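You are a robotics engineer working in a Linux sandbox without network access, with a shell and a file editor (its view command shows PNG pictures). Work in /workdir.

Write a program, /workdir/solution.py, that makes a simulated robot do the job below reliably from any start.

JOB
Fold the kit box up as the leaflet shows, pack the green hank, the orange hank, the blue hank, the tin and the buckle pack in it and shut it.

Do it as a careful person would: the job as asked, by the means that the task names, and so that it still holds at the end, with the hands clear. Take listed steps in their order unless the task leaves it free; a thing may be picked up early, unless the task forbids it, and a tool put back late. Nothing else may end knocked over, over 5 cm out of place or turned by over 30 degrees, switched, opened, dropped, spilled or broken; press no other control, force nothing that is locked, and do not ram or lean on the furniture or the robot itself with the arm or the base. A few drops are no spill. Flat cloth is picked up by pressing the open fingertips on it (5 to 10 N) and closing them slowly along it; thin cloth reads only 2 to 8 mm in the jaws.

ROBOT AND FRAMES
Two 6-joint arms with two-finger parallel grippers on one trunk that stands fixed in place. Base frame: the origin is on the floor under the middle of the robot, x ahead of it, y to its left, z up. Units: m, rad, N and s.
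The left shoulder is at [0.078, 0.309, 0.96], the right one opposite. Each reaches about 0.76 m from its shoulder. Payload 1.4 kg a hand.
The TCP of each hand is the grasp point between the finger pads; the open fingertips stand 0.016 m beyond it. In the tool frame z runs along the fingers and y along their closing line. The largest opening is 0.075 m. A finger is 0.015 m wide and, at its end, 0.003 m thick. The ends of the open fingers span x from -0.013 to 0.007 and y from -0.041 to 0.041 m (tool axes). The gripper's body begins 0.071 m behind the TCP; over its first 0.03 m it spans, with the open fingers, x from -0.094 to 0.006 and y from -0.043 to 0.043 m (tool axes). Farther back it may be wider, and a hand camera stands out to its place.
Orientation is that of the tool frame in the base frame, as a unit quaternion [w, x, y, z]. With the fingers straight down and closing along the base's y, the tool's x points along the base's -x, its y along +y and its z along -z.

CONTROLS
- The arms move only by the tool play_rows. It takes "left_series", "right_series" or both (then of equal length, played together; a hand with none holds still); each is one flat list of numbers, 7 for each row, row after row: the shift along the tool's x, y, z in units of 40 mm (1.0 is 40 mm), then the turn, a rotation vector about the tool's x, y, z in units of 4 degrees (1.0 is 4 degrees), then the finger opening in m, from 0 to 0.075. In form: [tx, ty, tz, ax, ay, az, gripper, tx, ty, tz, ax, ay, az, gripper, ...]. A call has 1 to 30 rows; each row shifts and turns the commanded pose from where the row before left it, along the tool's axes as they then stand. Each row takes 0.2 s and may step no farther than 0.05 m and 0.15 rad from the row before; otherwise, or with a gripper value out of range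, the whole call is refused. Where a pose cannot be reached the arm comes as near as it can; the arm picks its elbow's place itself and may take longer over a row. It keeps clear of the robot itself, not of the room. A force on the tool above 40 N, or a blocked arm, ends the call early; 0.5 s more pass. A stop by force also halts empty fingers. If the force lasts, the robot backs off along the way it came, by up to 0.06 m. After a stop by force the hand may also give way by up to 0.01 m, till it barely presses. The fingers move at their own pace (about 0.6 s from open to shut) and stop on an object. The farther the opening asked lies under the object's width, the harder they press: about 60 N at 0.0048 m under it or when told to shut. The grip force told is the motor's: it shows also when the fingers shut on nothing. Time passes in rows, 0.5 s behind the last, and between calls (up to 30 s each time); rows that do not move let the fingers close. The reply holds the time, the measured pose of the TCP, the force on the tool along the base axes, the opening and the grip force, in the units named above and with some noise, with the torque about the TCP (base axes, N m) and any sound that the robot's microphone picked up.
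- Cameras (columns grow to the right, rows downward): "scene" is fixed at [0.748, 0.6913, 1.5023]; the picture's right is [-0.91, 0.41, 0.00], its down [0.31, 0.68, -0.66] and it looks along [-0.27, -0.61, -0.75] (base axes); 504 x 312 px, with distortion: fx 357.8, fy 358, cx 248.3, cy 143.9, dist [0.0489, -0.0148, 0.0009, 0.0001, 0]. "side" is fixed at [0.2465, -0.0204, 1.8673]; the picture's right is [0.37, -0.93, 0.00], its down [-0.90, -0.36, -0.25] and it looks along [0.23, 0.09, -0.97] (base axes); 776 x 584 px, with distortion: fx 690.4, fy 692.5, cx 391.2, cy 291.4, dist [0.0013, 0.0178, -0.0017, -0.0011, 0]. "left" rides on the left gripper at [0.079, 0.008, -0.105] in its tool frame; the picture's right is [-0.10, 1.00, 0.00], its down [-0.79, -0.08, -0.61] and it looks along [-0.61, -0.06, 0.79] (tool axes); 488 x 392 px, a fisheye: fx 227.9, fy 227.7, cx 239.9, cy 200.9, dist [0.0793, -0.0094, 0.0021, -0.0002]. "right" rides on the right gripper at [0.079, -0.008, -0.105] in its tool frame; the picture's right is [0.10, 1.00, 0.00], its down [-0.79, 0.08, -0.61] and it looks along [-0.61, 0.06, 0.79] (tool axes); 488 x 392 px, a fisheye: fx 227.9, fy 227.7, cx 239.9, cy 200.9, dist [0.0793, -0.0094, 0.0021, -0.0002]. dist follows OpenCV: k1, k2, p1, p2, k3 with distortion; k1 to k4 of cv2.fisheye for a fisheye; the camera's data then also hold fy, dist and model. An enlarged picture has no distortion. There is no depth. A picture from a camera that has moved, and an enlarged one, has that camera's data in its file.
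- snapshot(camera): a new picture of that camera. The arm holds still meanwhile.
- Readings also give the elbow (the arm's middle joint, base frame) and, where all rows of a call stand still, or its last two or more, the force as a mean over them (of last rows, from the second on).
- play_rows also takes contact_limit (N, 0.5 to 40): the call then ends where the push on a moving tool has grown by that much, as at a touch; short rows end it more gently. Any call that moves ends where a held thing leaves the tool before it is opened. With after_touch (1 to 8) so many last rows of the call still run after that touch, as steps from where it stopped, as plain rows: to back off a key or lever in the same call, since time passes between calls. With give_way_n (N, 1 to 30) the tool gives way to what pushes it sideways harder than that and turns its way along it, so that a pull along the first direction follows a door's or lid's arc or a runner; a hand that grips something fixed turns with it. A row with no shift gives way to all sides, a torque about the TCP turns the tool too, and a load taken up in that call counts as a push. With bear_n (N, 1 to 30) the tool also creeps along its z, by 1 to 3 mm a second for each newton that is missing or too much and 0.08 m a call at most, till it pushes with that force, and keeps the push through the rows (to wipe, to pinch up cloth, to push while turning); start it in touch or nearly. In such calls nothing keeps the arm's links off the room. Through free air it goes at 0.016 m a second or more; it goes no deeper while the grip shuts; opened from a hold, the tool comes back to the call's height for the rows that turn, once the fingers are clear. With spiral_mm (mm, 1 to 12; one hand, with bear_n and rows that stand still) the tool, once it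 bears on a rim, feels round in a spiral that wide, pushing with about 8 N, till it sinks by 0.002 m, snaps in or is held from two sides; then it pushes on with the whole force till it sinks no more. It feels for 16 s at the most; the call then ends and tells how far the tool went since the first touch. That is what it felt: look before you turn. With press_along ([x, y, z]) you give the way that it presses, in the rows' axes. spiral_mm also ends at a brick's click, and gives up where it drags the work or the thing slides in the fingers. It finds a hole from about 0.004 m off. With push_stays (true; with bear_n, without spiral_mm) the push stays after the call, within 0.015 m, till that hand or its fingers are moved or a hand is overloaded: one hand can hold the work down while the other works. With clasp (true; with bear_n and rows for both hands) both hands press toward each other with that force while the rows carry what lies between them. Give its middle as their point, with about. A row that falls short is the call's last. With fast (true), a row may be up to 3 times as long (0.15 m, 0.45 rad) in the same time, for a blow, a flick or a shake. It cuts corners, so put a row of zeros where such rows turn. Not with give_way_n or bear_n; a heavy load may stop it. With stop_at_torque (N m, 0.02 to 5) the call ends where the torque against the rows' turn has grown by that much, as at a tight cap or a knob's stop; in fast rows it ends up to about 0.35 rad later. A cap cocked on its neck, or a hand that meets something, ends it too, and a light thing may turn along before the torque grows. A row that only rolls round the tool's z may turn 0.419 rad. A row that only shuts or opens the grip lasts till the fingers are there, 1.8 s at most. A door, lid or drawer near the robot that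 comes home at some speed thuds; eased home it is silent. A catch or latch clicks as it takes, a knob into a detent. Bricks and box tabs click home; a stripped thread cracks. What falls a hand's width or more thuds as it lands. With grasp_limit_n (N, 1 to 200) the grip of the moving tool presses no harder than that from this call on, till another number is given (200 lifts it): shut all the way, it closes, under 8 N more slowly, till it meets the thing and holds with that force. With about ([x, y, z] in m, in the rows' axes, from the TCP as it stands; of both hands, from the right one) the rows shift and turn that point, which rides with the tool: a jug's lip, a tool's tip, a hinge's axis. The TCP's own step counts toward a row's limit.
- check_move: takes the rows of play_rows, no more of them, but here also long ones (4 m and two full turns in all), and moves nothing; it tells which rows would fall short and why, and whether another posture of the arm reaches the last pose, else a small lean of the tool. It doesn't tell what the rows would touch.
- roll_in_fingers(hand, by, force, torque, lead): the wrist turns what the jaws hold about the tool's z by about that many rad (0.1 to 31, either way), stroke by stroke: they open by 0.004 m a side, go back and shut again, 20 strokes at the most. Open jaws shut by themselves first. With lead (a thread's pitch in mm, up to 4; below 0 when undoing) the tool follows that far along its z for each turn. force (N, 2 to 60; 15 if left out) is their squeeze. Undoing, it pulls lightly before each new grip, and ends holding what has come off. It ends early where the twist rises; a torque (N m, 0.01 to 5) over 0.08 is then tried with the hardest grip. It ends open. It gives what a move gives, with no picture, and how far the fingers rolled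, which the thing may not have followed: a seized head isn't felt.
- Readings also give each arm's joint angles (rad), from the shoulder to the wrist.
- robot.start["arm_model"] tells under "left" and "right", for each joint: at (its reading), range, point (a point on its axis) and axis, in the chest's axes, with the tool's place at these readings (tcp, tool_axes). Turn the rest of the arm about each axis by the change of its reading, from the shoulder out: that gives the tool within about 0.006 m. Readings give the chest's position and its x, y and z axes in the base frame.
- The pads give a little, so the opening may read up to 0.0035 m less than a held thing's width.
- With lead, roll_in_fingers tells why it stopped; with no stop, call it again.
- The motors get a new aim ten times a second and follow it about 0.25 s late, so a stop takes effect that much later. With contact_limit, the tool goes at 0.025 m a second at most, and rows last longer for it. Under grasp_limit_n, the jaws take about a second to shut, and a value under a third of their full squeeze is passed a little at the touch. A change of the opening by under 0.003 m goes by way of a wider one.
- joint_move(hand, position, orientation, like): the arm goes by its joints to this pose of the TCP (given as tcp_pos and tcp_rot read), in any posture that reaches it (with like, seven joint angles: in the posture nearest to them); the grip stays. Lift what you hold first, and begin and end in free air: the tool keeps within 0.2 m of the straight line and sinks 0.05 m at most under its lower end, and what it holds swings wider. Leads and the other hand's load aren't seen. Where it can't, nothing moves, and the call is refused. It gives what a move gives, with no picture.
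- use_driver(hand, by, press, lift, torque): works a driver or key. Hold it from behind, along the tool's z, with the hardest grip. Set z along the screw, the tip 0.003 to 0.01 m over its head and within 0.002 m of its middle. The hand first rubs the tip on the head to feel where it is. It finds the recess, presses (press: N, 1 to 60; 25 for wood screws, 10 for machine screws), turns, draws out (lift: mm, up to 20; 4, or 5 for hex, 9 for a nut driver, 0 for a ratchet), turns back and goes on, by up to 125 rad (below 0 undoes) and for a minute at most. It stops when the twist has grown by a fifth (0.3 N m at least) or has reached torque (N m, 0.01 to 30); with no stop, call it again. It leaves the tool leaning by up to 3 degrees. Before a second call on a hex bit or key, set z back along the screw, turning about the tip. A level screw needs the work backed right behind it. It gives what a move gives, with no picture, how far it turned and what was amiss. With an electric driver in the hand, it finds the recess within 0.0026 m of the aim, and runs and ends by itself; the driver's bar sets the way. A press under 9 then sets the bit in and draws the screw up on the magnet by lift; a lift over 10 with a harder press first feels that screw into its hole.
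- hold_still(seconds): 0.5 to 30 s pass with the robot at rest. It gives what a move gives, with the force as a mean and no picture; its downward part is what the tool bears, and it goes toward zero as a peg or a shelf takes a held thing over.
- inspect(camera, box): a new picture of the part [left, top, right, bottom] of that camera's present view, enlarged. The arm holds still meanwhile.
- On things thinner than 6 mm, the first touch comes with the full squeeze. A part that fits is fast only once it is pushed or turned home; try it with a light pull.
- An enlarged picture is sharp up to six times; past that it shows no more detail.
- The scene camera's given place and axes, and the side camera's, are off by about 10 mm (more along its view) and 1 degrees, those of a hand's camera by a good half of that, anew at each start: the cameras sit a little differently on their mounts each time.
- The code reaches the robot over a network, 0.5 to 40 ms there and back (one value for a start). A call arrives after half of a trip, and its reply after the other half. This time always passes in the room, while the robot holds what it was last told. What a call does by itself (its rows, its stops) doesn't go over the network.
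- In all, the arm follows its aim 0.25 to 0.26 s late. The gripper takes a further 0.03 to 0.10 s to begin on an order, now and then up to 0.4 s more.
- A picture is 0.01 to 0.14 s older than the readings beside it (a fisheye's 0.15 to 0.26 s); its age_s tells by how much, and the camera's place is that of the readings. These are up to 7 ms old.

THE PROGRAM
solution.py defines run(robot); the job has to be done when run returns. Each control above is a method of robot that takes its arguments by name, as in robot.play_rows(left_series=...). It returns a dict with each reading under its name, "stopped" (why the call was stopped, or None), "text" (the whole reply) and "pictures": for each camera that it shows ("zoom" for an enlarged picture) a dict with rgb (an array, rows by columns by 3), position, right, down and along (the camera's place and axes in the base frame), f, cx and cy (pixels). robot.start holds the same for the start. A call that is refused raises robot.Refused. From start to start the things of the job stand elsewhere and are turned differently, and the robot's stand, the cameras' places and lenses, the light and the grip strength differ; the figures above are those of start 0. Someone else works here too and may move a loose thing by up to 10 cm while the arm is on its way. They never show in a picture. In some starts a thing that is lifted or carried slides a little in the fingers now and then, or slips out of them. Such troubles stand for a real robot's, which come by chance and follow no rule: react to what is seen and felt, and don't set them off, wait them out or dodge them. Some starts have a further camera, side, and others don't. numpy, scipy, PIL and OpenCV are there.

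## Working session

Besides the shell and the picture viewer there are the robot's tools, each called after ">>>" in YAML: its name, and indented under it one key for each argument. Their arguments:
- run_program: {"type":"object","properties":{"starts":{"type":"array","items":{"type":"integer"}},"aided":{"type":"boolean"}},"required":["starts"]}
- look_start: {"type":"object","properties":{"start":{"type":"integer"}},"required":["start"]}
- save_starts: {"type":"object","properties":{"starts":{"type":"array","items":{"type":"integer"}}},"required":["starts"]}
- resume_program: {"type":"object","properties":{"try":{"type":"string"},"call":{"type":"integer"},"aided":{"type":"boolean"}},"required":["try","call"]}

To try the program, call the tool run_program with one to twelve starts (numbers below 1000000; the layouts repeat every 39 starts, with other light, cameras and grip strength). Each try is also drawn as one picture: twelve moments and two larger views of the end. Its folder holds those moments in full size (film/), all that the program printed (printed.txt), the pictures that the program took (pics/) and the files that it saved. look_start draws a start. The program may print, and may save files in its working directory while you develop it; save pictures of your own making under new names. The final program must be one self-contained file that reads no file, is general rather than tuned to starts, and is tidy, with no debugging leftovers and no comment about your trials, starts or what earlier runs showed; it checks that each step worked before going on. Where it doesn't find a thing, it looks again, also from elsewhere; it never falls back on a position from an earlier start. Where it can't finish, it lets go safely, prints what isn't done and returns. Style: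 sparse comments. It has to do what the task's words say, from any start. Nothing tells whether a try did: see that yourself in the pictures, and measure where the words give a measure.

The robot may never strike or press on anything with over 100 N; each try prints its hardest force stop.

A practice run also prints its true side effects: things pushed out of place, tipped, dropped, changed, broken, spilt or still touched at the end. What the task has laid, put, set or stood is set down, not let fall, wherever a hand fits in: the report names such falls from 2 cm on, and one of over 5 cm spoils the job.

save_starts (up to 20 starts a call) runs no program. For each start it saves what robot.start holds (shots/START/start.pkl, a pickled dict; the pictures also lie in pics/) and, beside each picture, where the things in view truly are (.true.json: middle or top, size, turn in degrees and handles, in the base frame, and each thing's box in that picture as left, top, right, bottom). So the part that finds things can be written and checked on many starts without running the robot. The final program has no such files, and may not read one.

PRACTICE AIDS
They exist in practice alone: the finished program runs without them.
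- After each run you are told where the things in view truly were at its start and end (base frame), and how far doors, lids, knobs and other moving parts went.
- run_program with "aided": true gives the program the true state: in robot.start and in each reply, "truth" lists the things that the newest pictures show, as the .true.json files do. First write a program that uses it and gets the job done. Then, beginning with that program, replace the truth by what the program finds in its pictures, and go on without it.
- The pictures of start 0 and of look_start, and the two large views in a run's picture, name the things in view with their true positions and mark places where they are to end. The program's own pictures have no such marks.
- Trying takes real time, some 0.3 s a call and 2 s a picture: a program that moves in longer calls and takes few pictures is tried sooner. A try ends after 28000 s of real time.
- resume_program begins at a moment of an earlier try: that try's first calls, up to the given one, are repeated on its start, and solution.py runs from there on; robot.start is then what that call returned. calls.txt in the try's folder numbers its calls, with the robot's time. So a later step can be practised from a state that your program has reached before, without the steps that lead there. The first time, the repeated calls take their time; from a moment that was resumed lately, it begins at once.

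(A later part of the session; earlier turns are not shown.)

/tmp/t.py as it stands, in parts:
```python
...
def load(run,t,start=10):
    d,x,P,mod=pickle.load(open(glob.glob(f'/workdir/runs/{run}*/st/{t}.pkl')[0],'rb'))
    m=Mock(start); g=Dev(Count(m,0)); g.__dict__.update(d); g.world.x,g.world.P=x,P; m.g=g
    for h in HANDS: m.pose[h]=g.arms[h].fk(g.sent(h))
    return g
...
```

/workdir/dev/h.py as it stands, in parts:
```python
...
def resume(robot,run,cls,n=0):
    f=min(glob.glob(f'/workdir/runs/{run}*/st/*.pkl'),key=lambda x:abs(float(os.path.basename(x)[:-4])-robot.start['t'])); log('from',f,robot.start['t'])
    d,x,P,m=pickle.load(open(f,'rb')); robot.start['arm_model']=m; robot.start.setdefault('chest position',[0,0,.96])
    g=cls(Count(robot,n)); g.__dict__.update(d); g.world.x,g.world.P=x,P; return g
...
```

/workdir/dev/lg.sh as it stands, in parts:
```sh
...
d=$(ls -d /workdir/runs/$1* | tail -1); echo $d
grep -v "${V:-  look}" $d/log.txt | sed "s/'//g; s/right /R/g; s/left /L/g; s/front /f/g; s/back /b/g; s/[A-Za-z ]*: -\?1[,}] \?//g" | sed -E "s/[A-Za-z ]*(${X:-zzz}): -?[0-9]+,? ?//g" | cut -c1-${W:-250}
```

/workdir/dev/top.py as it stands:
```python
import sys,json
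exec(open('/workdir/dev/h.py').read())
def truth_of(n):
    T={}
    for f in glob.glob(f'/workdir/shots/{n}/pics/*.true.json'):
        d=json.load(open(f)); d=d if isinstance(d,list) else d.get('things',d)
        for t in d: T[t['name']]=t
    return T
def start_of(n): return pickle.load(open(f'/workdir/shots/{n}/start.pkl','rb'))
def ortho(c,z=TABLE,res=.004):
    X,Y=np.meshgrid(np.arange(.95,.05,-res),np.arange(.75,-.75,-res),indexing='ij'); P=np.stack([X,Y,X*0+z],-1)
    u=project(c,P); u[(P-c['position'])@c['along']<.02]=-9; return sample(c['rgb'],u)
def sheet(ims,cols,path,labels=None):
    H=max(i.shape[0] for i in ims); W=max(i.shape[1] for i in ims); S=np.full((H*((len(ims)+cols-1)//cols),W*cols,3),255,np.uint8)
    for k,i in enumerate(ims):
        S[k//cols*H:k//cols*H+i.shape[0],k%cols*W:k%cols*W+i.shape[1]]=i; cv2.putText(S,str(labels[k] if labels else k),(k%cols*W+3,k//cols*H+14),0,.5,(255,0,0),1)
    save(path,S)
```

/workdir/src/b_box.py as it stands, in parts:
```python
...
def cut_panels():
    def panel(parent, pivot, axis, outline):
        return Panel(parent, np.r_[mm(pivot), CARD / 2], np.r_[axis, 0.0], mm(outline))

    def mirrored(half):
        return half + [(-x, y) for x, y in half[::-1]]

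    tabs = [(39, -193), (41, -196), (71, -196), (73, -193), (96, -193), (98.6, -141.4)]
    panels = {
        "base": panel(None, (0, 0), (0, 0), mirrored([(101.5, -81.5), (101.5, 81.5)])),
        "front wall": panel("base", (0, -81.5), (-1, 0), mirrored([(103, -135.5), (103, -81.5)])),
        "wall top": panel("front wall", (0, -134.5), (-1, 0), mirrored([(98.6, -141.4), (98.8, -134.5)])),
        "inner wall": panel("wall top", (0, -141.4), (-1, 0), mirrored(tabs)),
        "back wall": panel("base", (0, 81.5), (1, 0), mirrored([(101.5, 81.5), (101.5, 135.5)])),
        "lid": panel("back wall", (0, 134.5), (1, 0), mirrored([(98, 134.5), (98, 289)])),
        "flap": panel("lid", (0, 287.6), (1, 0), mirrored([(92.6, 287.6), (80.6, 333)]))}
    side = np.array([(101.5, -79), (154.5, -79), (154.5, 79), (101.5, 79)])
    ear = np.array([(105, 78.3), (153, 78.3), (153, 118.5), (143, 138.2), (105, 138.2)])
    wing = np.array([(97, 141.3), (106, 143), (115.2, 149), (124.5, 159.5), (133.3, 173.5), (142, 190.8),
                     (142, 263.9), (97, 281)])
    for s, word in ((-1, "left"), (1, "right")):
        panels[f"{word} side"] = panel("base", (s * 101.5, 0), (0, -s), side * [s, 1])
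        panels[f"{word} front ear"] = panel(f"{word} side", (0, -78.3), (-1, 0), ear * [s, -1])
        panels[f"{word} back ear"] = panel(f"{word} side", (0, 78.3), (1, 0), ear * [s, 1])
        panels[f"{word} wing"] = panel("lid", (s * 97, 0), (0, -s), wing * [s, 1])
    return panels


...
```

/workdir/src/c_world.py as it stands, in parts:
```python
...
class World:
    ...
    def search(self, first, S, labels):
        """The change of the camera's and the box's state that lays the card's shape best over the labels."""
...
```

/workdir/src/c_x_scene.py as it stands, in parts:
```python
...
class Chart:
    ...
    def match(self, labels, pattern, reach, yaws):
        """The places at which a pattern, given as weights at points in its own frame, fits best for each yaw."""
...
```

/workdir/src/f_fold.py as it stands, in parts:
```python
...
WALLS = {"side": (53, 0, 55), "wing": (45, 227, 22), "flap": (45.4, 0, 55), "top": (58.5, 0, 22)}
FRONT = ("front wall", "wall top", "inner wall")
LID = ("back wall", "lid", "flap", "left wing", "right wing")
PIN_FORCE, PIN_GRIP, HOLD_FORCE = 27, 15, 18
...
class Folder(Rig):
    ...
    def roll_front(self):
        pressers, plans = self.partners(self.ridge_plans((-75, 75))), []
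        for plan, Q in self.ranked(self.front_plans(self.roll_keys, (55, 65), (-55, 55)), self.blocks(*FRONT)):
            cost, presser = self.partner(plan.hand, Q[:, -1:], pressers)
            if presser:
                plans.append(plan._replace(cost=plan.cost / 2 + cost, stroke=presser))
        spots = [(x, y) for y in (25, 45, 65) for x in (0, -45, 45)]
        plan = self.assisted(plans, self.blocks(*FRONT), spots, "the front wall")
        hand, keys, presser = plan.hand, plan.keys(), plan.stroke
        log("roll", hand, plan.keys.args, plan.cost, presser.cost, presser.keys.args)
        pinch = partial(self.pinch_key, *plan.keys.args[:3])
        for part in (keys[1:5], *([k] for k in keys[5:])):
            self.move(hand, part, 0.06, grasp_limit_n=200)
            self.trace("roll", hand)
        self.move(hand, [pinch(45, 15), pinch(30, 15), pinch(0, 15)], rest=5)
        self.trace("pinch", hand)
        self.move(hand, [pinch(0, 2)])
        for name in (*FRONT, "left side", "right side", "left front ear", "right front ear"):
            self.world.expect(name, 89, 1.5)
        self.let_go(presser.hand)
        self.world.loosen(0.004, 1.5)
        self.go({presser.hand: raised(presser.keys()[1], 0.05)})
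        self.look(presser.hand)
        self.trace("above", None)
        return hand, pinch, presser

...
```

```bash
cd /workdir; cat > dev/cl.py <<'E'
# compact log: python3 dev/cl.py run_glob [from_t] [to_t] [drop-regex]
import sys,re,glob,ast
d=sorted(glob.glob('/workdir/runs/'+sys.argv[1]+'*'))[-1]; a=float(sys.argv[2]) if len(sys.argv)>2 else 0; b=float(sys.argv[3]) if len(sys.argv)>3 else 1e9
drop=sys.argv[4] if len(sys.argv)>4 else '^keep'
def short(k): return k.replace('lid wing','w').replace('wing','w').replace('lid flap','flap').replace('right ','R').replace('left ','L').replace('front ear','fe').replace('back ear','be').replace('side','s').replace('front wall','F').replace('wall top','T').replace('inner wall','I').replace('back wall','B')
t=0; prev={'look':{},'true':{}}; print(d)
for l in open(d+'/log.txt'):
    l=l.rstrip(); m=re.match(r'(\d+) ',l)
    if m: t=int(m.group(1))
    kind='look' if l.startswith('  look') else 'true'
    def f(m):
        try: D=ast.literal_eval(m.group(0))
        except Exception: return m.group(0)
        P=prev[kind]; out=' '.join('%s%d'%(short(k)+'=',v) for k,v in D.items() if abs(P.get(k,0)-v)>=2)
        P.update({k:v for k,v in D.items() if abs(P.get(k,0)-v)>=2}); return '{'+out+'}'
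    l=re.sub(r'\{[^}]*\}',f,l); l=re.sub(r'stops so far: \d+, the hardest at \d+ N','',l); l=re.sub(r'\[\(0\.(\d+), (-?[\d.]+), (-?\d+)\.0, (\d+)\)\]',r'@\1,\2,\3,\4',l)
    l=re.sub(r'(\d)\.\d+(?=[ \]]|$)',r'\1',l) if kind=='look' and 0 else l
    l=l.replace('(the readings are from after the stop); the commanded pose is now the measured one','').replace('| ','').replace('  ',' ')
    if kind=='look':
        if '{}' in l and float(l.split()[3])>.7: continue
        l=re.sub(r'\[.*',lambda m:'['+' '.join('%.0f'%float(x) for x in m.group(0).strip('[]').split())+']',l)
    if a<=t<=b and not re.search(drop,l): print(l[:230])
E
python3 dev/cl.py 078_start10
```

```text
/workdir/runs/078_start10
table [ 0.187 -0.525 0.9  0.477] leaflet [0.636 0.048] 6 home [ 0.41 -0.04 0. ] [('gree', 0.83, 0.609, -0.245), ('oran', 1.0, 0.389, -0.449), ('blue', 0.98, 0.457, 0.395), ('buck', 0.99, 0.269, 0.383), ('tin', 0.78, 0.345, -0.387)
16 KEEP placed L tip 28 226 81 miss -1 -0 2 F -3 1 -0 w 74.5 g 0 R tip -2 -88 82 miss -0 0 1 F -5 -1 0 w 75.3 g 0 {} @41,-0.068,4,0
 stroke wall top flip -1 lean 0 tilt 34 along 0 pin 9.5 shut 7.1
23 gripped R tip 1 -161 -2 miss -1 2 4 F 1 -1 23 w 66.5 g 9 {} @41,-0.072,4,0
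 look 8 right 1.00 {T=4 I=8} [397 -58 5]
29 after R tip 4 -162 84 miss -3 -1 -2 F -1 -0 -1 w 74.6 g 0 {I=7 T=5} @409,-0.064,4,0
 stroke wall top flip -1 lean 0 tilt 48 along 0 pin 10.5 shut 7.8
34 gripped R tip -1 -156 -1 miss 1 -2 4 F 2 -1 23 w 66.3 g 14 {} @409,-0.064,4,0
 look 10 right 0.98 {I=21} [397 -54 5]
40 after R tip 2 -162 82 miss -1 -1 1 F 2 2 -2 w 74.9 g 0 {I=21} @408,-0.06,4,0
 stroke wall top flip -1 lean 0 tilt 48 along 0 pin 14.7 shut 11.0
46 gripped R tip -3 -152 0 miss 3 -2 4 F -1 -1 24 w 66.7 g 15 {} @408,-0.06,4,0
 look 12 right 1.00 {I=38} [395 -50 5]
52 after R tip 5 -161 84 miss -3 2 -2 F -1 0 -2 w 74.9 g 0 {I=37} @407,-0.056,4,0
52 KEEP bent L tip -30 374 216 miss 2 -0 -1 F 3 -0 1 w 74.5 g 0 R tip 5 -161 84 miss -3 2 -2 F -1 0 -2 w 74.9 g 0 {} @407,-0.056,4,0
 look 14 right 0.99 {T=1 I=40} [395 -49 5]
 stroke right side flip 1 lean 0 tilt 34 along -1 pin 15.0 shut 11.3
58 gripped R tip 119 -55 -5 miss 1 0 6 F 5 0 21 w 66.5 g 14 {} @409,-0.056,4,0
WHY ['', 'stopped in row 18 (right hand): the force on the tool passed its limit at 40 N ']
stopped stopped in row 18 (right hand): the force on the tool passed its limit at 40 N 
62 stop L tip -29 373 215 miss 2 0 0 F -1 -0 0 w 74.5 g 0 R tip 102 -54 7 miss -0 0 -0 F 1 0 1 w 14.8 g 0 stopped in row 18 (right hand): the force on the tool passed its limit at 40 N {Rs=15} @411,-0.056,5,0
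 look 15 right 0.98 {Rs=14} [399 -50 5]
67 after R tip 114 -57 17 miss 6 1 9 F -0 -0 -1 w 34.9 g 0 {} @41,-0.056,4,0
 stroke right side flip 1 lean -20 tilt 48 along 1 pin 16.2 shut 12.1
73 gripped L tip 108 51 -5 miss 11 4 9 F 5 -5 21 w 73.9 g 10 {} @41,-0.056,5,0
 look 17 left 1.00 {T=3 Rs=28} [389 -47 7]
80 after L tip 128 42 81 miss 5 6 2 F -3 2 0 w 74.7 g 0 {Rs=29} @401,-0.055,5,0
slide right 1.1877919996268136 (0, 1, 0, 52) [ 0.41 -0.04 0. ]
88 slid R tip 3 -153 26 miss 3 -1 1 F 4 -1 -2 w 2.4 g 53 {I=41 T=10} @421,-0.048,-1,0
 look 19 right 0.99 {I=44} [409 -39 0]
91 placed R tip 1 -194 69 miss -1 0 1 F 2 0 -1 w 56.3 g 0 {I=37} @421,-0.048,-1,0
WHY ['', 'stopped in row 7 (left hand): the force on the tool passed its limit at 40 N ']
TROUBLE raise the right side stopped in row 7 (left hand): the force on the tool passed its limit at 40 N 
 look 21 right 0.98 {I=42 Rs=30} [410 -40 1]
overfold right side right 1.0417522168519853 -1
124 over L tip -6 127 -2 miss 7 -11 5 F 2 -0 20 w 0.0 g 19 R tip 75 -51 15 miss -10 -4 -6 F 4 -1 10 w 0.0 g 10 {Rs=138 Rfe=-5 Rbe=-5} @41,-0.051,-4,0
 look 24 right 0.96 {Rs=89} [399 -45 -3]
126 after R tip 144 -43 77 miss 1 -1 -1 F -1 0 -2 w 0.0 g 10 {Rs=80 Rfe=-1 Rbe=-1} @41,-0.051,-4,0
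126 KEEP side L tip -4 130 -2 miss 8 -10 5 F 1 0 19 w 0.0 g 19 R tip 144 -43 77 miss 1 -1 -1 F -1 0 -2 w 0.0 g 10 {} @41,-0.051,-4,0
 look 26 right 0.80 {Rs=82} [398 -44 -3]
 stroke left side flip 1 lean 0 tilt 34 along 0 pin 15.0 shut 11.3
132 gripped R tip -124 -2 -1 miss 4 2 2 F -2 -0 21 w 65.0 g 14 {} @409,-0.05,-4,0
 look 27 right 0.96 {Ls=16 Rs=80} [394 -41 -3]
139 after R tip -119 -6 87 miss 0 2 -5 F 0 -1 -2 w 74.7 g 0 {Ls=17 T=8} @407,-0.049,-4,0
slide right 0.5939818772237999 ('right side', 0, -1, 20) [ 0.41 -0.04 0. ]
147 slid R tip 124 7 36 miss -1 -1 -3 F 2 0 -1 w 2.1 g 53 {Rs=90} @427,-0.048,-1,0
149 placed R tip 103 -19 87 miss 1 -1 -3 F -1 -0 -2 w 40.1 g 0 {Rs=80} @427,-0.048,-1,0
 stroke left side flip 1 lean -20 tilt 41 along 0 pin 16.6 shut 12.3
156 gripped R tip -127 -3 3 miss 9 3 1 F -1 1 21 w 62.8 g 9 {} @426,-0.048,-1,0
 look 31 right 0.99 {Ls=25} [418 -39 1]
162 after R tip -125 2 88 miss -1 -1 -5 F 1 0 -3 w 75.1 g 0 {Ls=25} @432,-0.048,0,0
overfold left side right 0.28274009314350423 -1
178 over L tip -3 115 -2 miss 2 -1 5 F 2 -1 18 w 0.0 g 20 R tip -68 -52 23 miss 2 -3 -14 F -3 -0 14 w 0.1 g 0 {Ls=145 Lfe=-19 Lbe=-19} @436,-0.047,1,0
 look 34 right 0.74 {Ls=83} [423 -39 3]
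181 after R tip -130 -53 78 miss -2 1 -3 F -0 -0 -2 w 0.1 g 0 {Lfe=-5 Ls=84 Lbe=-5} @436,-0.047,1,0
overfold left side right 0.2058022437742812 -1
197 over L tip -5 115 -2 miss 2 -1 5 F 2 -1 19 w 0.0 g 19 R tip -62 -51 22 miss -3 -4 -13 F -2 0 14 w 0.1 g 0 {Lfe=-45 Ls=153 Lbe=-46} @436,-0.047,1,0
 look 36 right 0.92 {Ls=85} [423 -38 3]
199 after R tip -125 -57 81 miss -3 1 -6 F 0 -2 -2 w 0.1 g 0 {Lfe=-20 Ls=90 Lbe=-20} @436,-0.047,1,0
199 KEEP side L tip -4 114 -2 miss 2 -1 5 F 1 -1 19 w 0.0 g 20 R tip -125 -57 81 miss -3 1 -6 F 0 -2 -2 w 0.1 g 0 {} @436,-0.047,1,0
 look 38 right 0.60 {} [423 -38 2]
left front ear right (-1, 0, 0)
206 twist R tip -83 -89 38 miss -3 2 -4 F -3 -3 1 w 42.3 g 0 {Lfe=71 Ls=86} @436,-0.047,1,0
 look 39 right 0.82 {Lfe=32} [424 -40 2]
209 twisted R tip -97 -97 76 miss -2 2 -3 F -1 1 -3 w 54.5 g 0 {Lfe=34 Ls=83} @436,-0.047,1,0
 look 40 right 0.83 {Ls=83} [423 -38 2]
left front ear right (1, 0, 0)
219 ear R tip -111 -57 28 miss 11 20 -6 F -3 -5 4 w 5.9 g 17 {Lfe=172 Ls=89} @43,-0.038,-2,0
 look 41 right 1.01 {Ls=90 Lfe=96} [421 -32 1]
222 ear done R tip -86 -102 82 miss -0 -3 -3 F -0 0 -2 w 44.2 g 0 {Lfe=97} @433,-0.039,0,0
222 KEEP ear L tip -5 115 -2 miss 1 -8 5 F 1 1 19 w 0.0 g 19 R tip -86 -102 82 miss -0 -3 -3 F -0 0 -2 w 44.2 g 0 {} @433,-0.039,0,0
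right front ear right (-1, 0, -10)
229 twist R tip 85 -84 38 miss 0 0 -3 F 5 2 0 w 42.8 g 0 {Rfe=69 Rs=78} @433,-0.039,0,0
 look 44 right 0.90 {Rs=75 Rfe=38} [422 -32 1]
231 twisted R tip 87 -97 74 miss 0 -1 -2 F -1 -1 -3 w 54.6 g 0 {Rfe=34 Rs=76} @433,-0.039,0,0
right front ear right (-1, 0, -10)
247 ear R tip 96 -39 29 miss 3 2 -7 F -6 -4 0 w 10.5 g 11 {Rfe=172 Rs=96} @432,-0.038,0,0
 look 47 right 0.99 {Rs=81 Rfe=97} [418 -32 1]
249 ear done R tip 91 -93 84 miss 1 -1 -2 F -0 1 -2 w 43.8 g 0 {Rfe=98 Rs=80} @432,-0.038,0,0
249 KEEP ear L tip -1 169 -2 miss 2 -3 5 F 1 -1 18 w 0.0 g 19 R tip 91 -93 84 miss 1 -1 -2 F -0 1 -2 w 43.8 g 0 {} @432,-0.038,0,0
left back ear left (1, 0, 0)
261 twist L tip -81 90 35 miss -4 -3 -0 F 1 2 2 w 42.9 g 1 {Lbe=72 Ls=87} @432,-0.038,0,0
 look 51 left 1.03 {Lbe=32} [418 -30 1]
264 twisted L tip -95 97 71 miss -1 -2 2 F -2 2 -2 w 54.0 g 0 {Lbe=35} @432,-0.038,0,0
left back ear left (-1, 0, -10)
274 ear L tip -101 39 22 miss 2 -2 -0 F -1 0 2 w 9.8 g 21 {Lbe=172 Ls=81} @432,-0.039,0,0
 look 53 left 0.95 {Ls=80 Lfe=98 Lbe=97} [420 -29 1]
276 ear done L tip -95 94 74 miss 1 0 0 F 0 -1 -2 w 44.1 g 0 {Lbe=98 Ls=79} @432,-0.039,-1,0
276 KEEP ear L tip -95 94 74 miss 1 0 0 F 0 -1 -2 w 44.1 g 0 R tip -5 -111 1 miss 4 -1 2 F 1 -1 17 w 0.0 g 14 {} @432,-0.039,-1,0
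 look 55 left 0.18 {} [420 -29 1]
right back ear left (1, 35, 0)
284 twist L tip 87 75 44 miss -3 3 -6 F 10 -1 -2 w 37.3 g 0 {Rbe=88 Rs=76} @432,-0.039,-1,0
 look 56 left 0.86 {Lfe=93 Rs=77 Rbe=32} [424 -27 0]
287 twisted L tip 90 113 64 miss -0 -1 3 F -0 -0 -4 w 45.3 g 0 {Rbe=45 Rs=78} @432,-0.038,-1,0
 look 57 right 1.03 {Rbe=46} [419 -30 0]
 look 58 left 0.95 {Lfe=98 Lbe=100 Rbe=43} [418 -30 0]
right back ear left (1, 0, -20)
303 ear L tip 101 38 24 miss -1 -2 -2 F -1 1 1 w 17.7 g 14 {Rbe=172 Rs=92} @432,-0.039,-1,0
 look 59 left 1.02 {Rs=81 Rbe=97} [417 -30 1]
305 ear done L tip 92 96 84 miss -1 -1 1 F 1 -1 -2 w 43.9 g 0 {Rbe=98 Rs=81} @431,-0.038,0,0
305 KEEP ear L tip 92 96 84 miss -1 -1 1 F 1 -1 -2 w 43.9 g 0 R tip -1 -112 -1 miss 2 3 4 F 0 1 18 w 0.0 g 12 {} @431,-0.038,0,0
 look 61 left 0.97 {Rbe=92} [417 -29 1]
 look 62 right 1.01 {Rbe=98} [417 -29 1]
lift right (0, 1, 0, 52)
319 pinched L tip -6 33 -1 miss 7 -2 4 F 0 -2 19 w 0.0 g 12 R tip -1 -159 28 miss 1 -1 -1 F -2 -3 0 w 2.2 g 53 {I=40 T=10 F=2} @431,-0.038,0,0
323 lift L tip -7 33 -1 miss 7 -2 4 F 0 -1 20 w 0.0 g 11 R tip -1 -92 89 miss 1 14 2 F -6 -7 -3 w 2.2 g 53 {I=20 T=6 F=73} @431,-0.038,0,0
 look 63 right 0.99 {F=34 T=5 I=30} [418 -30 1]
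326 lifted R tip -0 -149 123 miss -1 -0 -4 F -0 0 -2 w 49.4 g 0 {I=28 F=35} @431,-0.038,0,0
326 KEEP lifted L tip -8 34 -1 miss 7 -2 4 F 0 -2 19 w 0.0 g 12 R tip -0 -149 123 miss -1 -0 -4 F -0 0 -2 w 49.4 g 0 {} @431,-0.038,0,0
```

```bash
cd /workdir; python3 dev/cl.py 078_start1/ 2>/dev/null | head -1; ls runs | tail -5; python3 - <<'E'
s=open('/workdir/dev/cl.py').read()
s=s.replace("d=sorted(glob.glob('/workdir/runs/'+sys.argv[1]+'*'))[-1]","d=sorted(glob.glob('/workdir/runs/'+sys.argv[1]) or glob.glob('/workdir/runs/'+sys.argv[1]+'*'))[-1]")
open('/workdir/dev/cl.py','w').write(s)
E
python3 dev/cl.py 078_start1 0 260 '^keep|KEEP|^stopped|^table'
```

```text
/workdir/runs/078_start1/st
077_start36
078_start1
078_start10
078_start24
078_start36
/workdir/runs/078_start1
 stroke wall top flip -1 lean 20 tilt 34 along 0 pin 9.5 shut 7.1
23 gripped R tip -7 -161 -4 miss 7 2 5 F -3 -1 25 w 65.6 g 10 {} @516,0.04,19,0
 look 8 right 0.98 {T=3 I=8} [512 49 20]
29 after R tip 3 -161 80 miss -1 3 2 F -5 1 -0 w 74.9 g 0 {I=7 T=4} @515,0.043,19,0
 stroke wall top flip -1 lean 20 tilt 48 along -1 pin 10.3 shut 7.7
34 gripped R tip -28 -158 -3 miss 6 -0 6 F -2 -1 25 w 64.3 g 10 {} @515,0.043,19,0
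 look 10 right 0.98 {I=19} [513 49 20]
40 after R tip -23 -160 80 miss 1 0 3 F -1 1 -2 w 74.8 g 0 {I=22} @514,0.043,19,0
 look 11 right 1.00 {I=21} [512 50 20]
 stroke wall top flip -1 lean 20 tilt 48 along -1 pin 13.9 shut 10.4
46 gripped R tip -30 -154 -1 miss 8 -1 5 F 1 -1 27 w 64.8 g 10 {} @514,0.043,19,0
 look 12 right 0.97 {T=5} [512 53 20]
52 after R tip -25 -162 73 miss 3 2 9 F -1 1 -2 w 75.2 g 0 {I=24} @513,0.047,19,0
slide right 1.9220612407376663 (0, 1, -28, 52) [0.415 0.  0.052]
65 slid R tip -149 -168 33 miss -7 -2 -7 F 4 -2 4 w 2.3 g 37 {I=41 T=9} @424,0.005,2,0
 look 15 right 0.90 {T=9 I=26} [421 14 2]
66 placed R tip -30 -204 64 miss -0 0 0 F 4 1 -2 w 55.5 g 0 {I=29 T=7} @423,0.006,2,0
 look 16 right 0.89 {T=7 I=28} [422 13 3]
 stroke right side flip 1 lean 20 tilt 34 along -1 pin 15.0 shut 11.3
73 gripped R tip 120 -57 -3 miss 1 2 5 F 6 1 21 w 61.6 g 11 {} @425,0.005,2,0
 look 17 right 0.94 {Rs=14} [424 11 3]
80 after R tip 123 -54 83 miss -3 -0 -0 F 2 -0 -2 w 75.1 g 0 {Rs=14} @426,0.005,2,0
 stroke right side flip 1 lean -20 tilt 48 along 1 pin 16.2 shut 12.1
86 gripped L tip 117 56 -1 miss 3 -1 4 F 4 -1 22 w 70.5 g 10 {} @426,0.005,2,0
 look 19 left 0.99 {Rs=23} [414 13 4]
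92 after L tip 130 50 81 miss -0 2 2 F -3 1 0 w 75.0 g 0 {Rs=22} @417,0.006,2,0
 look 21 left 0.68 {} [413 13 4]
overfold right side left 1.54155313429795 1
110 over L tip 87 52 15 miss -22 3 -5 F 3 1 10 w 0.0 g 0 R tip -21 -60 1 miss 2 -1 2 F 1 1 20 w 0.2 g 0 {Rbe=-6 Rs=138 Rfe=-6} @416,0.006,3,0
 look 22 left 0.71 {Rs=79} [413 14 4]
113 after L tip 124 45 69 miss 3 -1 8 F 1 -2 -2 w 0.0 g 0 {Rbe=-1 Rs=80 Rfe=-1} @416,0.006,3,0
overfold right side left 2.33355952357476 1
131 over L tip 95 54 11 miss -30 1 -2 F 7 -1 6 w 0.0 g 0 R tip -23 -60 1 miss 3 -1 2 F 0 1 20 w 0.2 g 0 {Rs=134} @416,0.006,3,0
 look 24 left 1.00 {Rs=81} [415 13 4]
133 after L tip 135 53 86 miss -3 2 -10 F -6 4 -0 w 0.0 g 0 {Rs=80} @416,0.006,3,0
 stroke left side flip -1 lean 0 tilt 34 along 1 pin 15.0 shut 11.3
140 gripped L tip -123 56 -2 miss 3 -1 3 F -3 -1 23 w 64.6 g 12 {} @415,0.005,3,0
 look 27 left 0.77 {Ls=17} [415 12 4]
146 after L tip -125 52 81 miss 1 2 1 F 1 1 -2 w 74.8 g 0 {Ls=15} @42,0.005,3,0
WHY ['', 'stopped in row 13 (left hand): the force on the tool passed its limit at 40 N ']
151 stop L tip -118 -57 7 miss -0 -0 -0 F 1 -2 1 w 62.8 g 0 R tip -103 -327 215 miss 0 1 -0 F -0 0 -0 w 0.2 g 0 stopped in row 13 (left hand): the force on the tool passed its limit at 40 N {} @422,0.005,3,0
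155 after L tip -132 -47 36 miss 4 -4 7 F 2 -3 -1 w 74.4 g 0 {} @423,0.005,4,0
 stroke left side flip -1 lean 20 tilt 48 along 1 pin 16.8 shut 12.5
161 gripped L tip -125 61 1 miss 7 -6 3 F -1 -2 24 w 64.7 g 10 {} @423,0.005,4,0
 look 31 left 0.89 {T=5 Ls=29 Rs=79} [420 11 5]
167 after L tip -123 55 83 miss 1 -1 -0 F 1 0 -1 w 75.1 g 0 {Ls=29} @424,0.005,4,0
 look 32 left 0.86 {I=30} [420 12 5]
 look 33 right 0.68 {} [420 13 5]
overfold left side right 0.744409356623507 -1
184 over L tip 29 68 0 miss -9 -8 3 F 0 -0 20 w 0.0 g 10 R tip -75 -61 19 miss 10 6 -9 F -6 -2 18 w 0.2 g 0 {Lfe=-32 Ls=148 Lbe=-31} @426,0.005,5,0
 look 34 right 0.66 {Ls=83} [423 14 6]
186 after R tip -132 -55 73 miss -0 3 2 F 1 -0 -2 w 0.2 g 0 {Lfe=-13 Ls=85 Lbe=-13} @426,0.005,5,0
 look 35 right 0.74 {Ls=74} [423 13 6]
overfold left side right 0.2096207170248242 -1
203 over L tip 27 68 0 miss -9 -8 3 F 1 -1 19 w 0.0 g 10 R tip -60 -57 18 miss -5 2 -8 F -3 0 16 w 0.2 g 0 {Lfe=-78 Ls=161 Lbe=-78} @426,0.005,5,0
 look 36 right 0.71 {Ls=91} [423 13 6]
205 after R tip -128 -58 72 miss -1 3 3 F 0 -1 -2 w 0.2 g 0 {Lfe=-44 Ls=96 Lbe=-44} @426,0.005,5,0
 look 38 left 0.65 {Ls=97} [423 12 6]
 look 39 right 0.68 {} [423 11 6]
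left front ear right (-1, 0, 0)
216 twist R tip -83 -92 32 miss -3 4 3 F -3 -2 0 w 42.1 g 0 {Ls=86} @426,0.005,5,0
 look 40 right 0.70 {Lfe=32} [422 10 6]
219 twisted R tip -94 -101 71 miss -3 6 2 F -3 -1 -2 w 54.3 g 0 {Ls=84} @426,0.005,5,0
 look 41 right 0.59 {} [422 10 6]
left front ear right (1, 0, 0)
229 ear R tip -121 -63 24 miss 22 27 -2 F -2 -1 5 w 37.5 g 13 {Lfe=-140 Ls=82} @426,0.005,5,0
 look 42 right 0.80 {Lfe=97} [424 10 6]
231 ear done R tip -92 -99 75 miss -1 3 3 F -0 1 -2 w 43.9 g 0 {Lfe=-82 Ls=96} @426,0.005,5,0
right front ear right (-1, 18, -10)
238 twist R tip 90 -79 34 miss -4 -2 2 F 8 2 -2 w 38.7 g 1 {Rfe=78 Rs=73} @426,0.005,5,0
 look 45 right 0.70 {Rs=75 Rfe=42} [430 11 6]
241 twisted R tip 84 -108 66 miss -1 4 5 F 7 2 -0 w 52.7 g 0 {Rfe=38} @426,0.005,5,0
 look 46 left 0.99 {Rs=73} [427 11 6]
 look 47 right 0.34 {} [427 11 6]
right front ear right (-1, 0, -20)
258 ear R tip 93 -41 19 miss 7 5 4 F -2 -1 2 w 10.4 g 12 {Rfe=172 Rs=102} @427,0.006,6,0
 look 48 right 0.60 {Rs=81 Rfe=97} [423 11 6]
260 ear done R tip 96 -101 81 miss -2 5 5 F -0 -0 -2 w 44.7 g 0 {Rfe=98 Rs=80} @426,0.005,5,0
 look 51 left 0.66 {} [426 11 6]
left back ear left (1, 0, 0)
```

```bash
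cd /workdir; python3 dev/cl.py 078_start24 0 215 '^keep|KEEP|^stopped|^table| look'
```

```text
/workdir/runs/078_start24
 stroke wall top flip -1 lean -20 tilt 34 along 0 pin 9.5 shut 7.1
23 gripped R tip 0 -161 1 miss -0 2 0 F 2 -3 24 w 66.1 g 13 {} @303,-0.058,-21,0
30 after R tip 2 -163 82 miss -1 1 1 F 1 1 -0 w 75.0 g 0 {I=10 T=3} @304,-0.056,-21,0
 stroke wall top flip -1 lean -20 tilt 34 along 0 pin 10.9 shut 8.2
35 gripped R tip -1 -159 3 miss 1 1 1 F -0 -3 24 w 66.9 g 12 {} @304,-0.056,-21,0
41 after R tip 1 -162 83 miss -1 -1 -0 F -0 -0 -2 w 74.7 g 0 {I=16} @305,-0.053,-21,0
 stroke wall top flip -1 lean -20 tilt 34 along 0 pin 12.7 shut 9.5
47 gripped R tip -0 -157 4 miss 0 1 1 F -1 -4 24 w 67.3 g 10 {} @305,-0.053,-21,0
53 after R tip 1 -161 83 miss -1 -0 0 F -0 -0 -2 w 74.8 g 0 {I=18} @306,-0.051,-21,0
 stroke wall top flip -1 lean -20 tilt 34 along 0 pin 13.2 shut 9.9
58 gripped R tip -0 -156 3 miss 0 1 1 F 1 -3 26 w 67.6 g 12 {} @306,-0.051,-21,0
65 after R tip 2 -160 83 miss -2 -1 -0 F 3 1 -2 w 75.1 g 0 {I=21} @307,-0.047,-21,0
 stroke wall top flip -1 lean -20 tilt 34 along 0 pin 14.0 shut 10.5
70 gripped R tip -0 -156 3 miss 0 1 1 F -1 -2 26 w 66.3 g 10 {} @307,-0.048,-21,0
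77 after R tip 3 -161 83 miss -1 -0 -0 F -0 -1 -3 w 74.7 g 0 {I=26} @307,-0.043,-22,0
slide right 3.5403688854937156 (45, 1, 0, 64) [ 0.4  -0.06  6.283]
86 slid R tip 184 -106 31 miss -0 -1 -0 F -4 -3 1 w 0.0 g 0 {I=19} @312,-0.025,-21,0
TROUBLE raise the right side the box is not as expected
 stroke right side flip -1 lean 0 tilt 34 along 0 pin 15.0 shut 11.3
100 gripped R tip 120 -1 -0 miss 0 1 2 F 1 0 23 w 67.4 g 14 {} @315,-0.026,-21,0
106 after R tip 118 -0 83 miss -2 -0 -1 F -0 -0 -2 w 74.9 g 0 {Rs=8} @318,-0.026,-21,0
 stroke right side flip -1 lean 0 tilt 48 along 0 pin 15.5 shut 11.6
111 gripped R tip 117 -0 -0 miss 3 0 3 F 2 2 22 w 68.2 g 12 {} @318,-0.026,-21,0
118 after R tip 127 -1 80 miss 0 0 3 F -0 -0 -3 w 74.8 g 0 {Rs=24} @312,-0.024,-21,0
overfold right side right 0.27668732676853514 -1
134 over L tip -19 62 2 miss 0 -1 1 F -2 0 21 w 0.0 g 41 R tip 77 -55 20 miss -12 -0 -11 F 4 -0 16 w 0.0 g 0 {Rfe=-23 Rs=144 Rbe=-23} @311,-0.024,-21,0
136 after R tip 130 -57 72 miss -1 2 3 F -1 1 -2 w 0.0 g 0 {Rfe=-8 Rs=84 Rbe=-8} @311,-0.024,-21,0
slide right 0.6135907906074731 ('right side', 0, -1, 20) [ 0.4  -0.06  6.283]
147 slid R tip 180 39 32 miss 2 0 0 F -6 -4 0 w 2.2 g 53 {Rs=89} @392,-0.052,1,0
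150 placed R tip 101 -19 83 miss -0 -0 2 F -1 -0 -2 w 40.2 g 0 {Rs=84} @392,-0.052,1,0
 stroke left side flip -1 lean 0 tilt 27 along 1 pin 15.0 shut 11.5
156 gripped L tip -123 56 -1 miss 3 -1 2 F -4 0 24 w 65.7 g 14 {} @39,-0.053,1,0
162 after L tip -124 53 81 miss -0 -0 0 F -1 -1 -2 w 74.9 g 0 {Ls=11} @395,-0.052,0,0
 stroke left side flip -1 lean 0 tilt 27 along 1 pin 15.5 shut 11.9
168 gripped L tip -120 57 -1 miss 0 -2 3 F -4 1 24 w 65.9 g 14 {} @394,-0.052,0,0
174 after L tip -126 57 78 miss 1 -2 5 F -3 1 -1 w 74.8 g 0 {Ls=17} @397,-0.053,0,0
 stroke left side flip 1 lean 0 tilt 34 along 0 pin 16.6 shut 12.4
181 gripped R tip -121 -1 2 miss 2 1 2 F -4 -0 25 w 65.9 g 14 {} @397,-0.052,0,0
WHY ['', 'stopped in row 8 (right hand): the force on the tool passed its limit at 40 N ']
183 stop L tip -75 377 215 miss -2 -2 -1 F 1 -1 -0 w 74.8 g 0 R tip -120 -6 25 miss -0 -0 -0 F 1 0 0 w 55.8 g 0 stopped in row 8 (right hand): the force on the tool passed its limit at 40 N {Ls=25} @401,-0.052,1,0
187 after R tip -128 -2 38 miss 2 4 4 F 1 1 -3 w 74.9 g 0 {} @404,-0.052,1,0
overfold left side right 0.9198050472352702 -1
204 over L tip 21 64 -0 miss -2 -3 3 F -0 0 20 w 0.0 g 12 R tip -70 -56 20 miss 5 1 -11 F -4 -1 16 w 0.0 g 0 {Lfe=-33 Ls=148 Lbe=-33} @406,-0.054,2,0
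207 after R tip -128 -53 77 miss -2 0 -2 F 2 2 -2 w 0.0 g 0 {Lfe=-14 Ls=86 Lbe=-14} @406,-0.054,2,0
left front ear right (-1, 0, 0)
215 twist R tip -81 -91 35 miss -5 3 -1 F -1 -2 2 w 44.0 g 1 {Lfe=71} @406,-0.054,2,0
```

```bash
cd /workdir; python3 dev/cl.py 078_start36 0 400 '^keep|KEEP|^stopped|^table'
```

```text
/workdir/runs/078_start36
 stroke wall top flip 1 lean -20 tilt 34 along 0 pin 9.5 shut 7.1
23 gripped L tip 5 -159 -2 miss -5 0 3 F -0 -1 22 w 65.5 g 11 {} @487,0.115,144,0
 look 8 left 0.94 {T=3 I=8} [497 130 146]
29 after L tip 5 -163 79 miss -6 2 4 F 5 2 -2 w 75.2 g 0 {I=6 T=4} @485,0.113,144,0
 stroke wall top flip 1 lean -20 tilt 48 along 0 pin 10.2 shut 7.7
34 gripped L tip 4 -154 -2 miss -4 -4 5 F -3 -2 22 w 68.2 g 12 {} @486,0.113,144,0
 look 10 left 0.94 {T=5 I=20} [496 130 147]
40 after L tip -1 -160 78 miss -0 -2 5 F 2 2 -0 w 74.9 g 0 {I=19 T=6} @483,0.111,144,0
 stroke wall top flip 1 lean -20 tilt 48 along 1 pin 14.4 shut 10.8
45 gripped L tip 25 -150 -0 miss -3 -4 4 F -1 -2 22 w 67.5 g 10 {} @483,0.111,144,0
 look 12 left 0.96 {T=7 I=39} [496 129 146]
52 after L tip 25 -160 83 miss -3 3 -0 F 0 0 -2 w 74.5 g 0 {I=41} @483,0.11,144,0
slide left 1.992219082076281 (0, -1, 28, 64) [0.43 0.08 3.246]
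62 slid L tip 128 -40 30 miss -3 -2 0 F -2 -3 -1 w 2.2 g 36 {I=49 T=13 F=2} @416,0.067,-176,0
 look 15 left 0.97 {T=11} [432 81 186]
64 placed L tip 28 -174 75 miss -1 -1 -0 F -4 1 -2 w 56.2 g 0 {I=41 T=11} @416,0.067,-176,0
 look 16 left 0.91 {T=15 I=37} [429 81 186]
 stroke left side flip 1 lean -20 tilt 34 along -1 pin 15.0 shut 11.3
70 gripped L tip -120 -57 0 miss -0 2 1 F -0 -0 22 w 65.5 g 10 {} @418,0.067,-177,0
WHY ['', 'stopped in row 17 (left hand): the force on the tool passed its limit at 40 N ']
74 stop L tip -107 -57 13 miss -0 0 0 F -1 1 1 w 19.6 g 0 R tip 137 387 214 miss -1 1 0 F -0 1 -0 w 74.9 g 0 stopped in row 17 (left hand): the force on the tool passed its limit at 40 N {Ls=16} @419,0.067,-177,0
 look 17 left 0.84 {I=35 Ls=11} [433 82 186]
79 after L tip -113 -58 15 miss -8 2 10 F 5 -1 -0 w 39.9 g 0 {Ls=10} @419,0.067,-177,0
 look 18 left 0.96 {T=18} [434 82 185]
 stroke left side flip 1 lean -20 tilt 48 along 0 pin 15.7 shut 11.7
84 gripped L tip -116 1 1 miss -3 -1 2 F -4 2 22 w 70.3 g 8 {Ls=14} @422,0.068,-178,0
 look 19 left 0.98 {Ls=24} [428 81 186]
90 after L tip -130 -3 84 miss 2 3 -2 F 5 -3 1 w 75.0 g 0 {Ls=24} @414,0.067,-177,0
overfold left side left 0.8845736667144508 -1
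106 over L tip -82 -54 18 miss 17 -1 -8 F -3 -1 13 w 0.0 g 0 R tip 4 114 4 miss -4 2 -1 F 5 2 22 w 0.0 g 42 {Lfe=-5 Ls=138 Lbe=-5} @413,0.067,-176,0
 look 22 left 0.72 {I=33 Ls=81} [428 84 186]
108 after L tip -132 -55 69 miss -1 1 6 F -0 -0 -3 w 0.0 g 0 {Lfe=-1 Ls=80 Lbe=-1} @413,0.067,-176,0
overfold left side left 0.31514881675903283 -1
125 over L tip -83 -51 19 miss 18 -4 -10 F -5 0 11 w 0.0 g 0 R tip 4 114 3 miss -4 2 -1 F 4 2 22 w 0.0 g 42 {Lfe=-10 Ls=141 Lbe=-10} @413,0.067,-176,0
 look 24 left 0.77 {T=16 I=35} [428 84 186]
127 after L tip -128 -55 76 miss 1 -0 -1 F -11 7 0 w 0.0 g 0 {Lfe=-1 Ls=84} @413,0.067,-176,0
 look 26 left 0.62 {Ls=84} [427 84 186]
 stroke right side flip -1 lean 0 tilt 34 along 0 pin 15.0 shut 11.3
133 gripped L tip 123 -1 -1 miss -3 1 2 F 5 -1 25 w 69.3 g 12 {} @412,0.066,-176,0
WHY ['', 'stopped in row 8 (left hand): the force on the tool passed its limit at 40 N ']
135 stop L tip 119 -4 26 miss -0 -0 0 F -1 1 1 w 59.4 g 0 R tip 133 390 214 miss 2 2 0 F 0 -0 1 w 0.0 g 42 stopped in row 8 (left hand): the force on the tool passed its limit at 40 N {Rs=19} @414,0.066,-177,0
 look 27 left 0.65 {Rs=19} [429 82 186]
140 after L tip 129 -9 19 miss -2 6 4 F -1 -2 -3 w 74.4 g 0 {} @417,0.066,-177,0
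 look 28 left 0.91 {Ls=82} [430 82 186]
 stroke right side flip -1 lean 20 tilt 41 along 1 pin 17.5 shut 13.0
145 gripped L tip 126 47 1 miss -8 8 3 F 0 -0 25 w 64.8 g 12 {} @416,0.066,-177,0
 look 29 left 0.82 {Rs=26} [433 81 186]
151 after L tip 126 54 85 miss -2 -0 -2 F 0 -1 -2 w 74.7 g 0 {Rs=26} @42,0.066,-177,0
 look 30 right 0.39 {} [433 81 186]
TROUBLE raise the right side the box is not as expected
 look 31 right 0.96 {T=13 I=39 Ls=84 Rbe=2} [434 82 186]
overfold right side left 0.42130185545326904 0
179 over L tip 75 -5 18 miss -10 5 -9 F 4 -3 16 w 0.2 g 0 R tip -13 112 4 miss 11 2 -1 F 1 3 19 w 0.2 g 45 {Rs=143 Rbe=-14 Rfe=-14} @428,0.067,-179,0
 look 34 left 0.90 {Rs=76} [440 80 184]
181 after L tip 135 3 76 miss 1 0 -1 F -1 -0 -1 w 0.2 g 0 {Rs=83 Rfe=-1} @428,0.067,-179,0
overfold right side left 0.013427210159539361 0
197 over L tip 67 -0 18 miss -2 0 -9 F 1 -1 15 w 0.2 g 0 R tip -8 111 4 miss 11 2 -1 F 2 1 20 w 0.2 g 45 {Rs=156 Rbe=-57 Rfe=-57} @428,0.067,-179,0
 look 36 left 0.65 {Rs=86} [440 82 184]
199 after L tip 129 0 75 miss -2 1 -0 F -0 -0 -2 w 0.2 g 0 {Rs=92 Rbe=-26 Rfe=-26} @428,0.067,-179,0
 look 38 left 0.88 {Rs=92} [439 83 184]
left front ear left (1, 18, 0)
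207 twist L tip -87 -78 37 miss 5 -3 -1 F -6 2 -0 w 39.1 g 1 {Lfe=83 Ls=73} @428,0.067,-179,0
 look 39 left 0.94 {T=11 I=41 Ls=76 Lfe=43} [442 87 184]
209 twisted L tip -87 -100 64 miss -2 -2 8 F 2 0 -4 w 52.2 g 0 {Lfe=41 Ls=75} @428,0.067,-179,0
left front ear left (1, 0, 10)
220 ear L tip -96 -39 20 miss -4 3 2 F 1 -2 2 w 10.1 g 24 {Lfe=172 Ls=95} @428,0.068,-179,0
 look 41 left 0.79 {T=9 Ls=84 Lfe=97} [440 86 184]
222 ear done L tip -93 -96 78 miss 0 -0 4 F -0 -0 -2 w 43.6 g 0 {Lfe=98 Ls=83} @427,0.068,-178,0
right front ear left (1, 0, 0)
230 twist L tip 74 -92 43 miss 12 4 -8 F -2 -2 4 w 42.3 g 1 {Rfe=61} @427,0.068,-178,0
 look 44 left 0.76 {T=7 I=44 Rfe=32} [440 87 185]
233 twisted L tip 98 -96 71 miss -0 1 2 F -0 1 -3 w 54.8 g 0 {Rfe=30 Rs=88} @427,0.068,-178,0
 look 45 left 0.72 {T=5 I=46 Lfe=101} [440 85 184]
right front ear left (-1, 0, 0)
244 ear L tip 109 -98 36 miss -10 62 -13 F 1 -12 7 w 0.2 g 1 {Rfe=82 Rs=90} @423,0.063,-176,0
 look 46 left 0.89 {Rfe=97} [437 80 187]
246 ear done L tip 83 -105 77 miss 1 0 1 F 0 -1 -2 w 44.0 g 0 {Rfe=44 Rs=92} @424,0.063,-176,0
 look 48 left 0.80 {T=3 I=48} [437 81 187]
 look 49 right 0.87 {Lfe=105} [440 81 187]
left back ear right (-1, 18, 20)
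257 twist R tip -97 77 45 miss 12 3 -9 F 7 3 -0 w 36.6 g 0 {Lbe=74 Ls=80} @423,0.063,-176,0
 look 50 right 0.52 {Ls=77 Lbe=43} [451 81 188]
259 twisted R tip -74 104 63 miss 5 2 5 F -1 -1 -2 w 53.4 g 0 {Lbe=38} @423,0.063,-176,0
 look 51 left 0.89 {Ls=79 Lfe=101 Rfe=49} [435 80 187]
left back ear right (1, 0, 20)
275 ear R tip -130 74 28 miss 31 -37 -6 F -3 5 2 w 0.1 g 4 {Lbe=100 Ls=61} @429,0.067,-173,0
 look 53 right 0.85 {Ls=76 Lbe=94} [445 83 189]
278 ear done R tip -91 98 88 miss 9 3 -2 F 1 1 -2 w 43.7 g 0 {Lbe=57 Ls=76 Rs=90} @43,0.068,-173,0
right back ear right (-1, 35, 0)
285 twist R tip 73 76 46 miss 12 5 -10 F -0 0 0 w 37.1 g 0 {Rs=82} @43,0.068,-173,0
 look 56 right 0.76 {Rbe=32} [446 81 189]
287 twisted R tip 89 108 69 miss 10 3 -1 F 2 -1 -3 w 45.2 g 0 {} @43,0.068,-173,0
 look 57 left 0.99 {Lfe=99 Rs=83 Rfe=44} [440 84 190]
 look 58 right 0.74 {Rbe=-26} [442 85 190]
right back ear right (1, 0, 10)
305 ear R tip 100 34 21 miss -1 2 1 F 1 -0 1 w 2.4 g 20 {Rbe=-16} @431,0.068,-173,0
 look 59 right 0.90 {Lbe=58 Rs=87 Rbe=97} [446 84 190]
307 ear done R tip 87 88 75 miss 8 6 -1 F 0 -1 -3 w 44.0 g 0 {Rs=86} @431,0.068,-172,0
 look 61 right 0.20 {} [446 84 190]
lift left (0, -1, 15, 52)
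321 pinched L tip 1 -159 25 miss -1 -1 2 F -1 -2 1 w 2.2 g 36 R tip -3 18 2 miss 2 -3 1 F 6 3 20 w 0.2 g 9 {} @432,0.068,-172,0
325 lift L tip 2 -99 84 miss -2 21 7 F 3 -6 -2 w 2.2 g 36 R tip -2 17 3 miss 2 -2 0 F 5 1 20 w 0.2 g 8 {I=25 T=9 F=67 Rfe=82 Rs=74} @431,0.069,-172,0
 look 63 left 0.70 {F=28 T=5 I=35} [445 85 191]
328 lifted L tip 14 -149 116 miss -2 -0 0 F -0 0 -2 w 50.1 g 0 {I=31 F=30 Rfe=61} @431,0.069,-172,0
```

```bash
cd /workdir; ls runs/078_start36/my | wc -l; grep -n "" runs/078_start10/calls.txt | sed -n 52,64p | cut -c1-200; python3 - <<'E'
exec(open('/workdir/dev/top.py').read())
ims=[]
for r,k in (('36',46),('36',53),('36',56),('10',41),('1',42),('10',59)):
    v=pickle.load(open(f'/workdir/runs/078_start{r}/my/{k:03d}.pkl','rb'))[0]; ims.append(v['rgb'])
sheet(ims,3,'/workdir/pics/a.png')
E
```

```text
119
52:52 88.5 s play_rows
53:53 90.8 s play_rows
54:54 90.8 s snapshot
55:55 95.9 s play_rows
56:56 95.9 s snapshot
57:57 98.7 s play_rows
58:58 101.5 s play_rows
59:59 102.2 s joint_move
60:60 104.6 s play_rows
61:61 104.6 s snapshot
62:62 104.6 s snapshot
63:63 106.4 s play_rows
64:64 106.4 s snapshot
```

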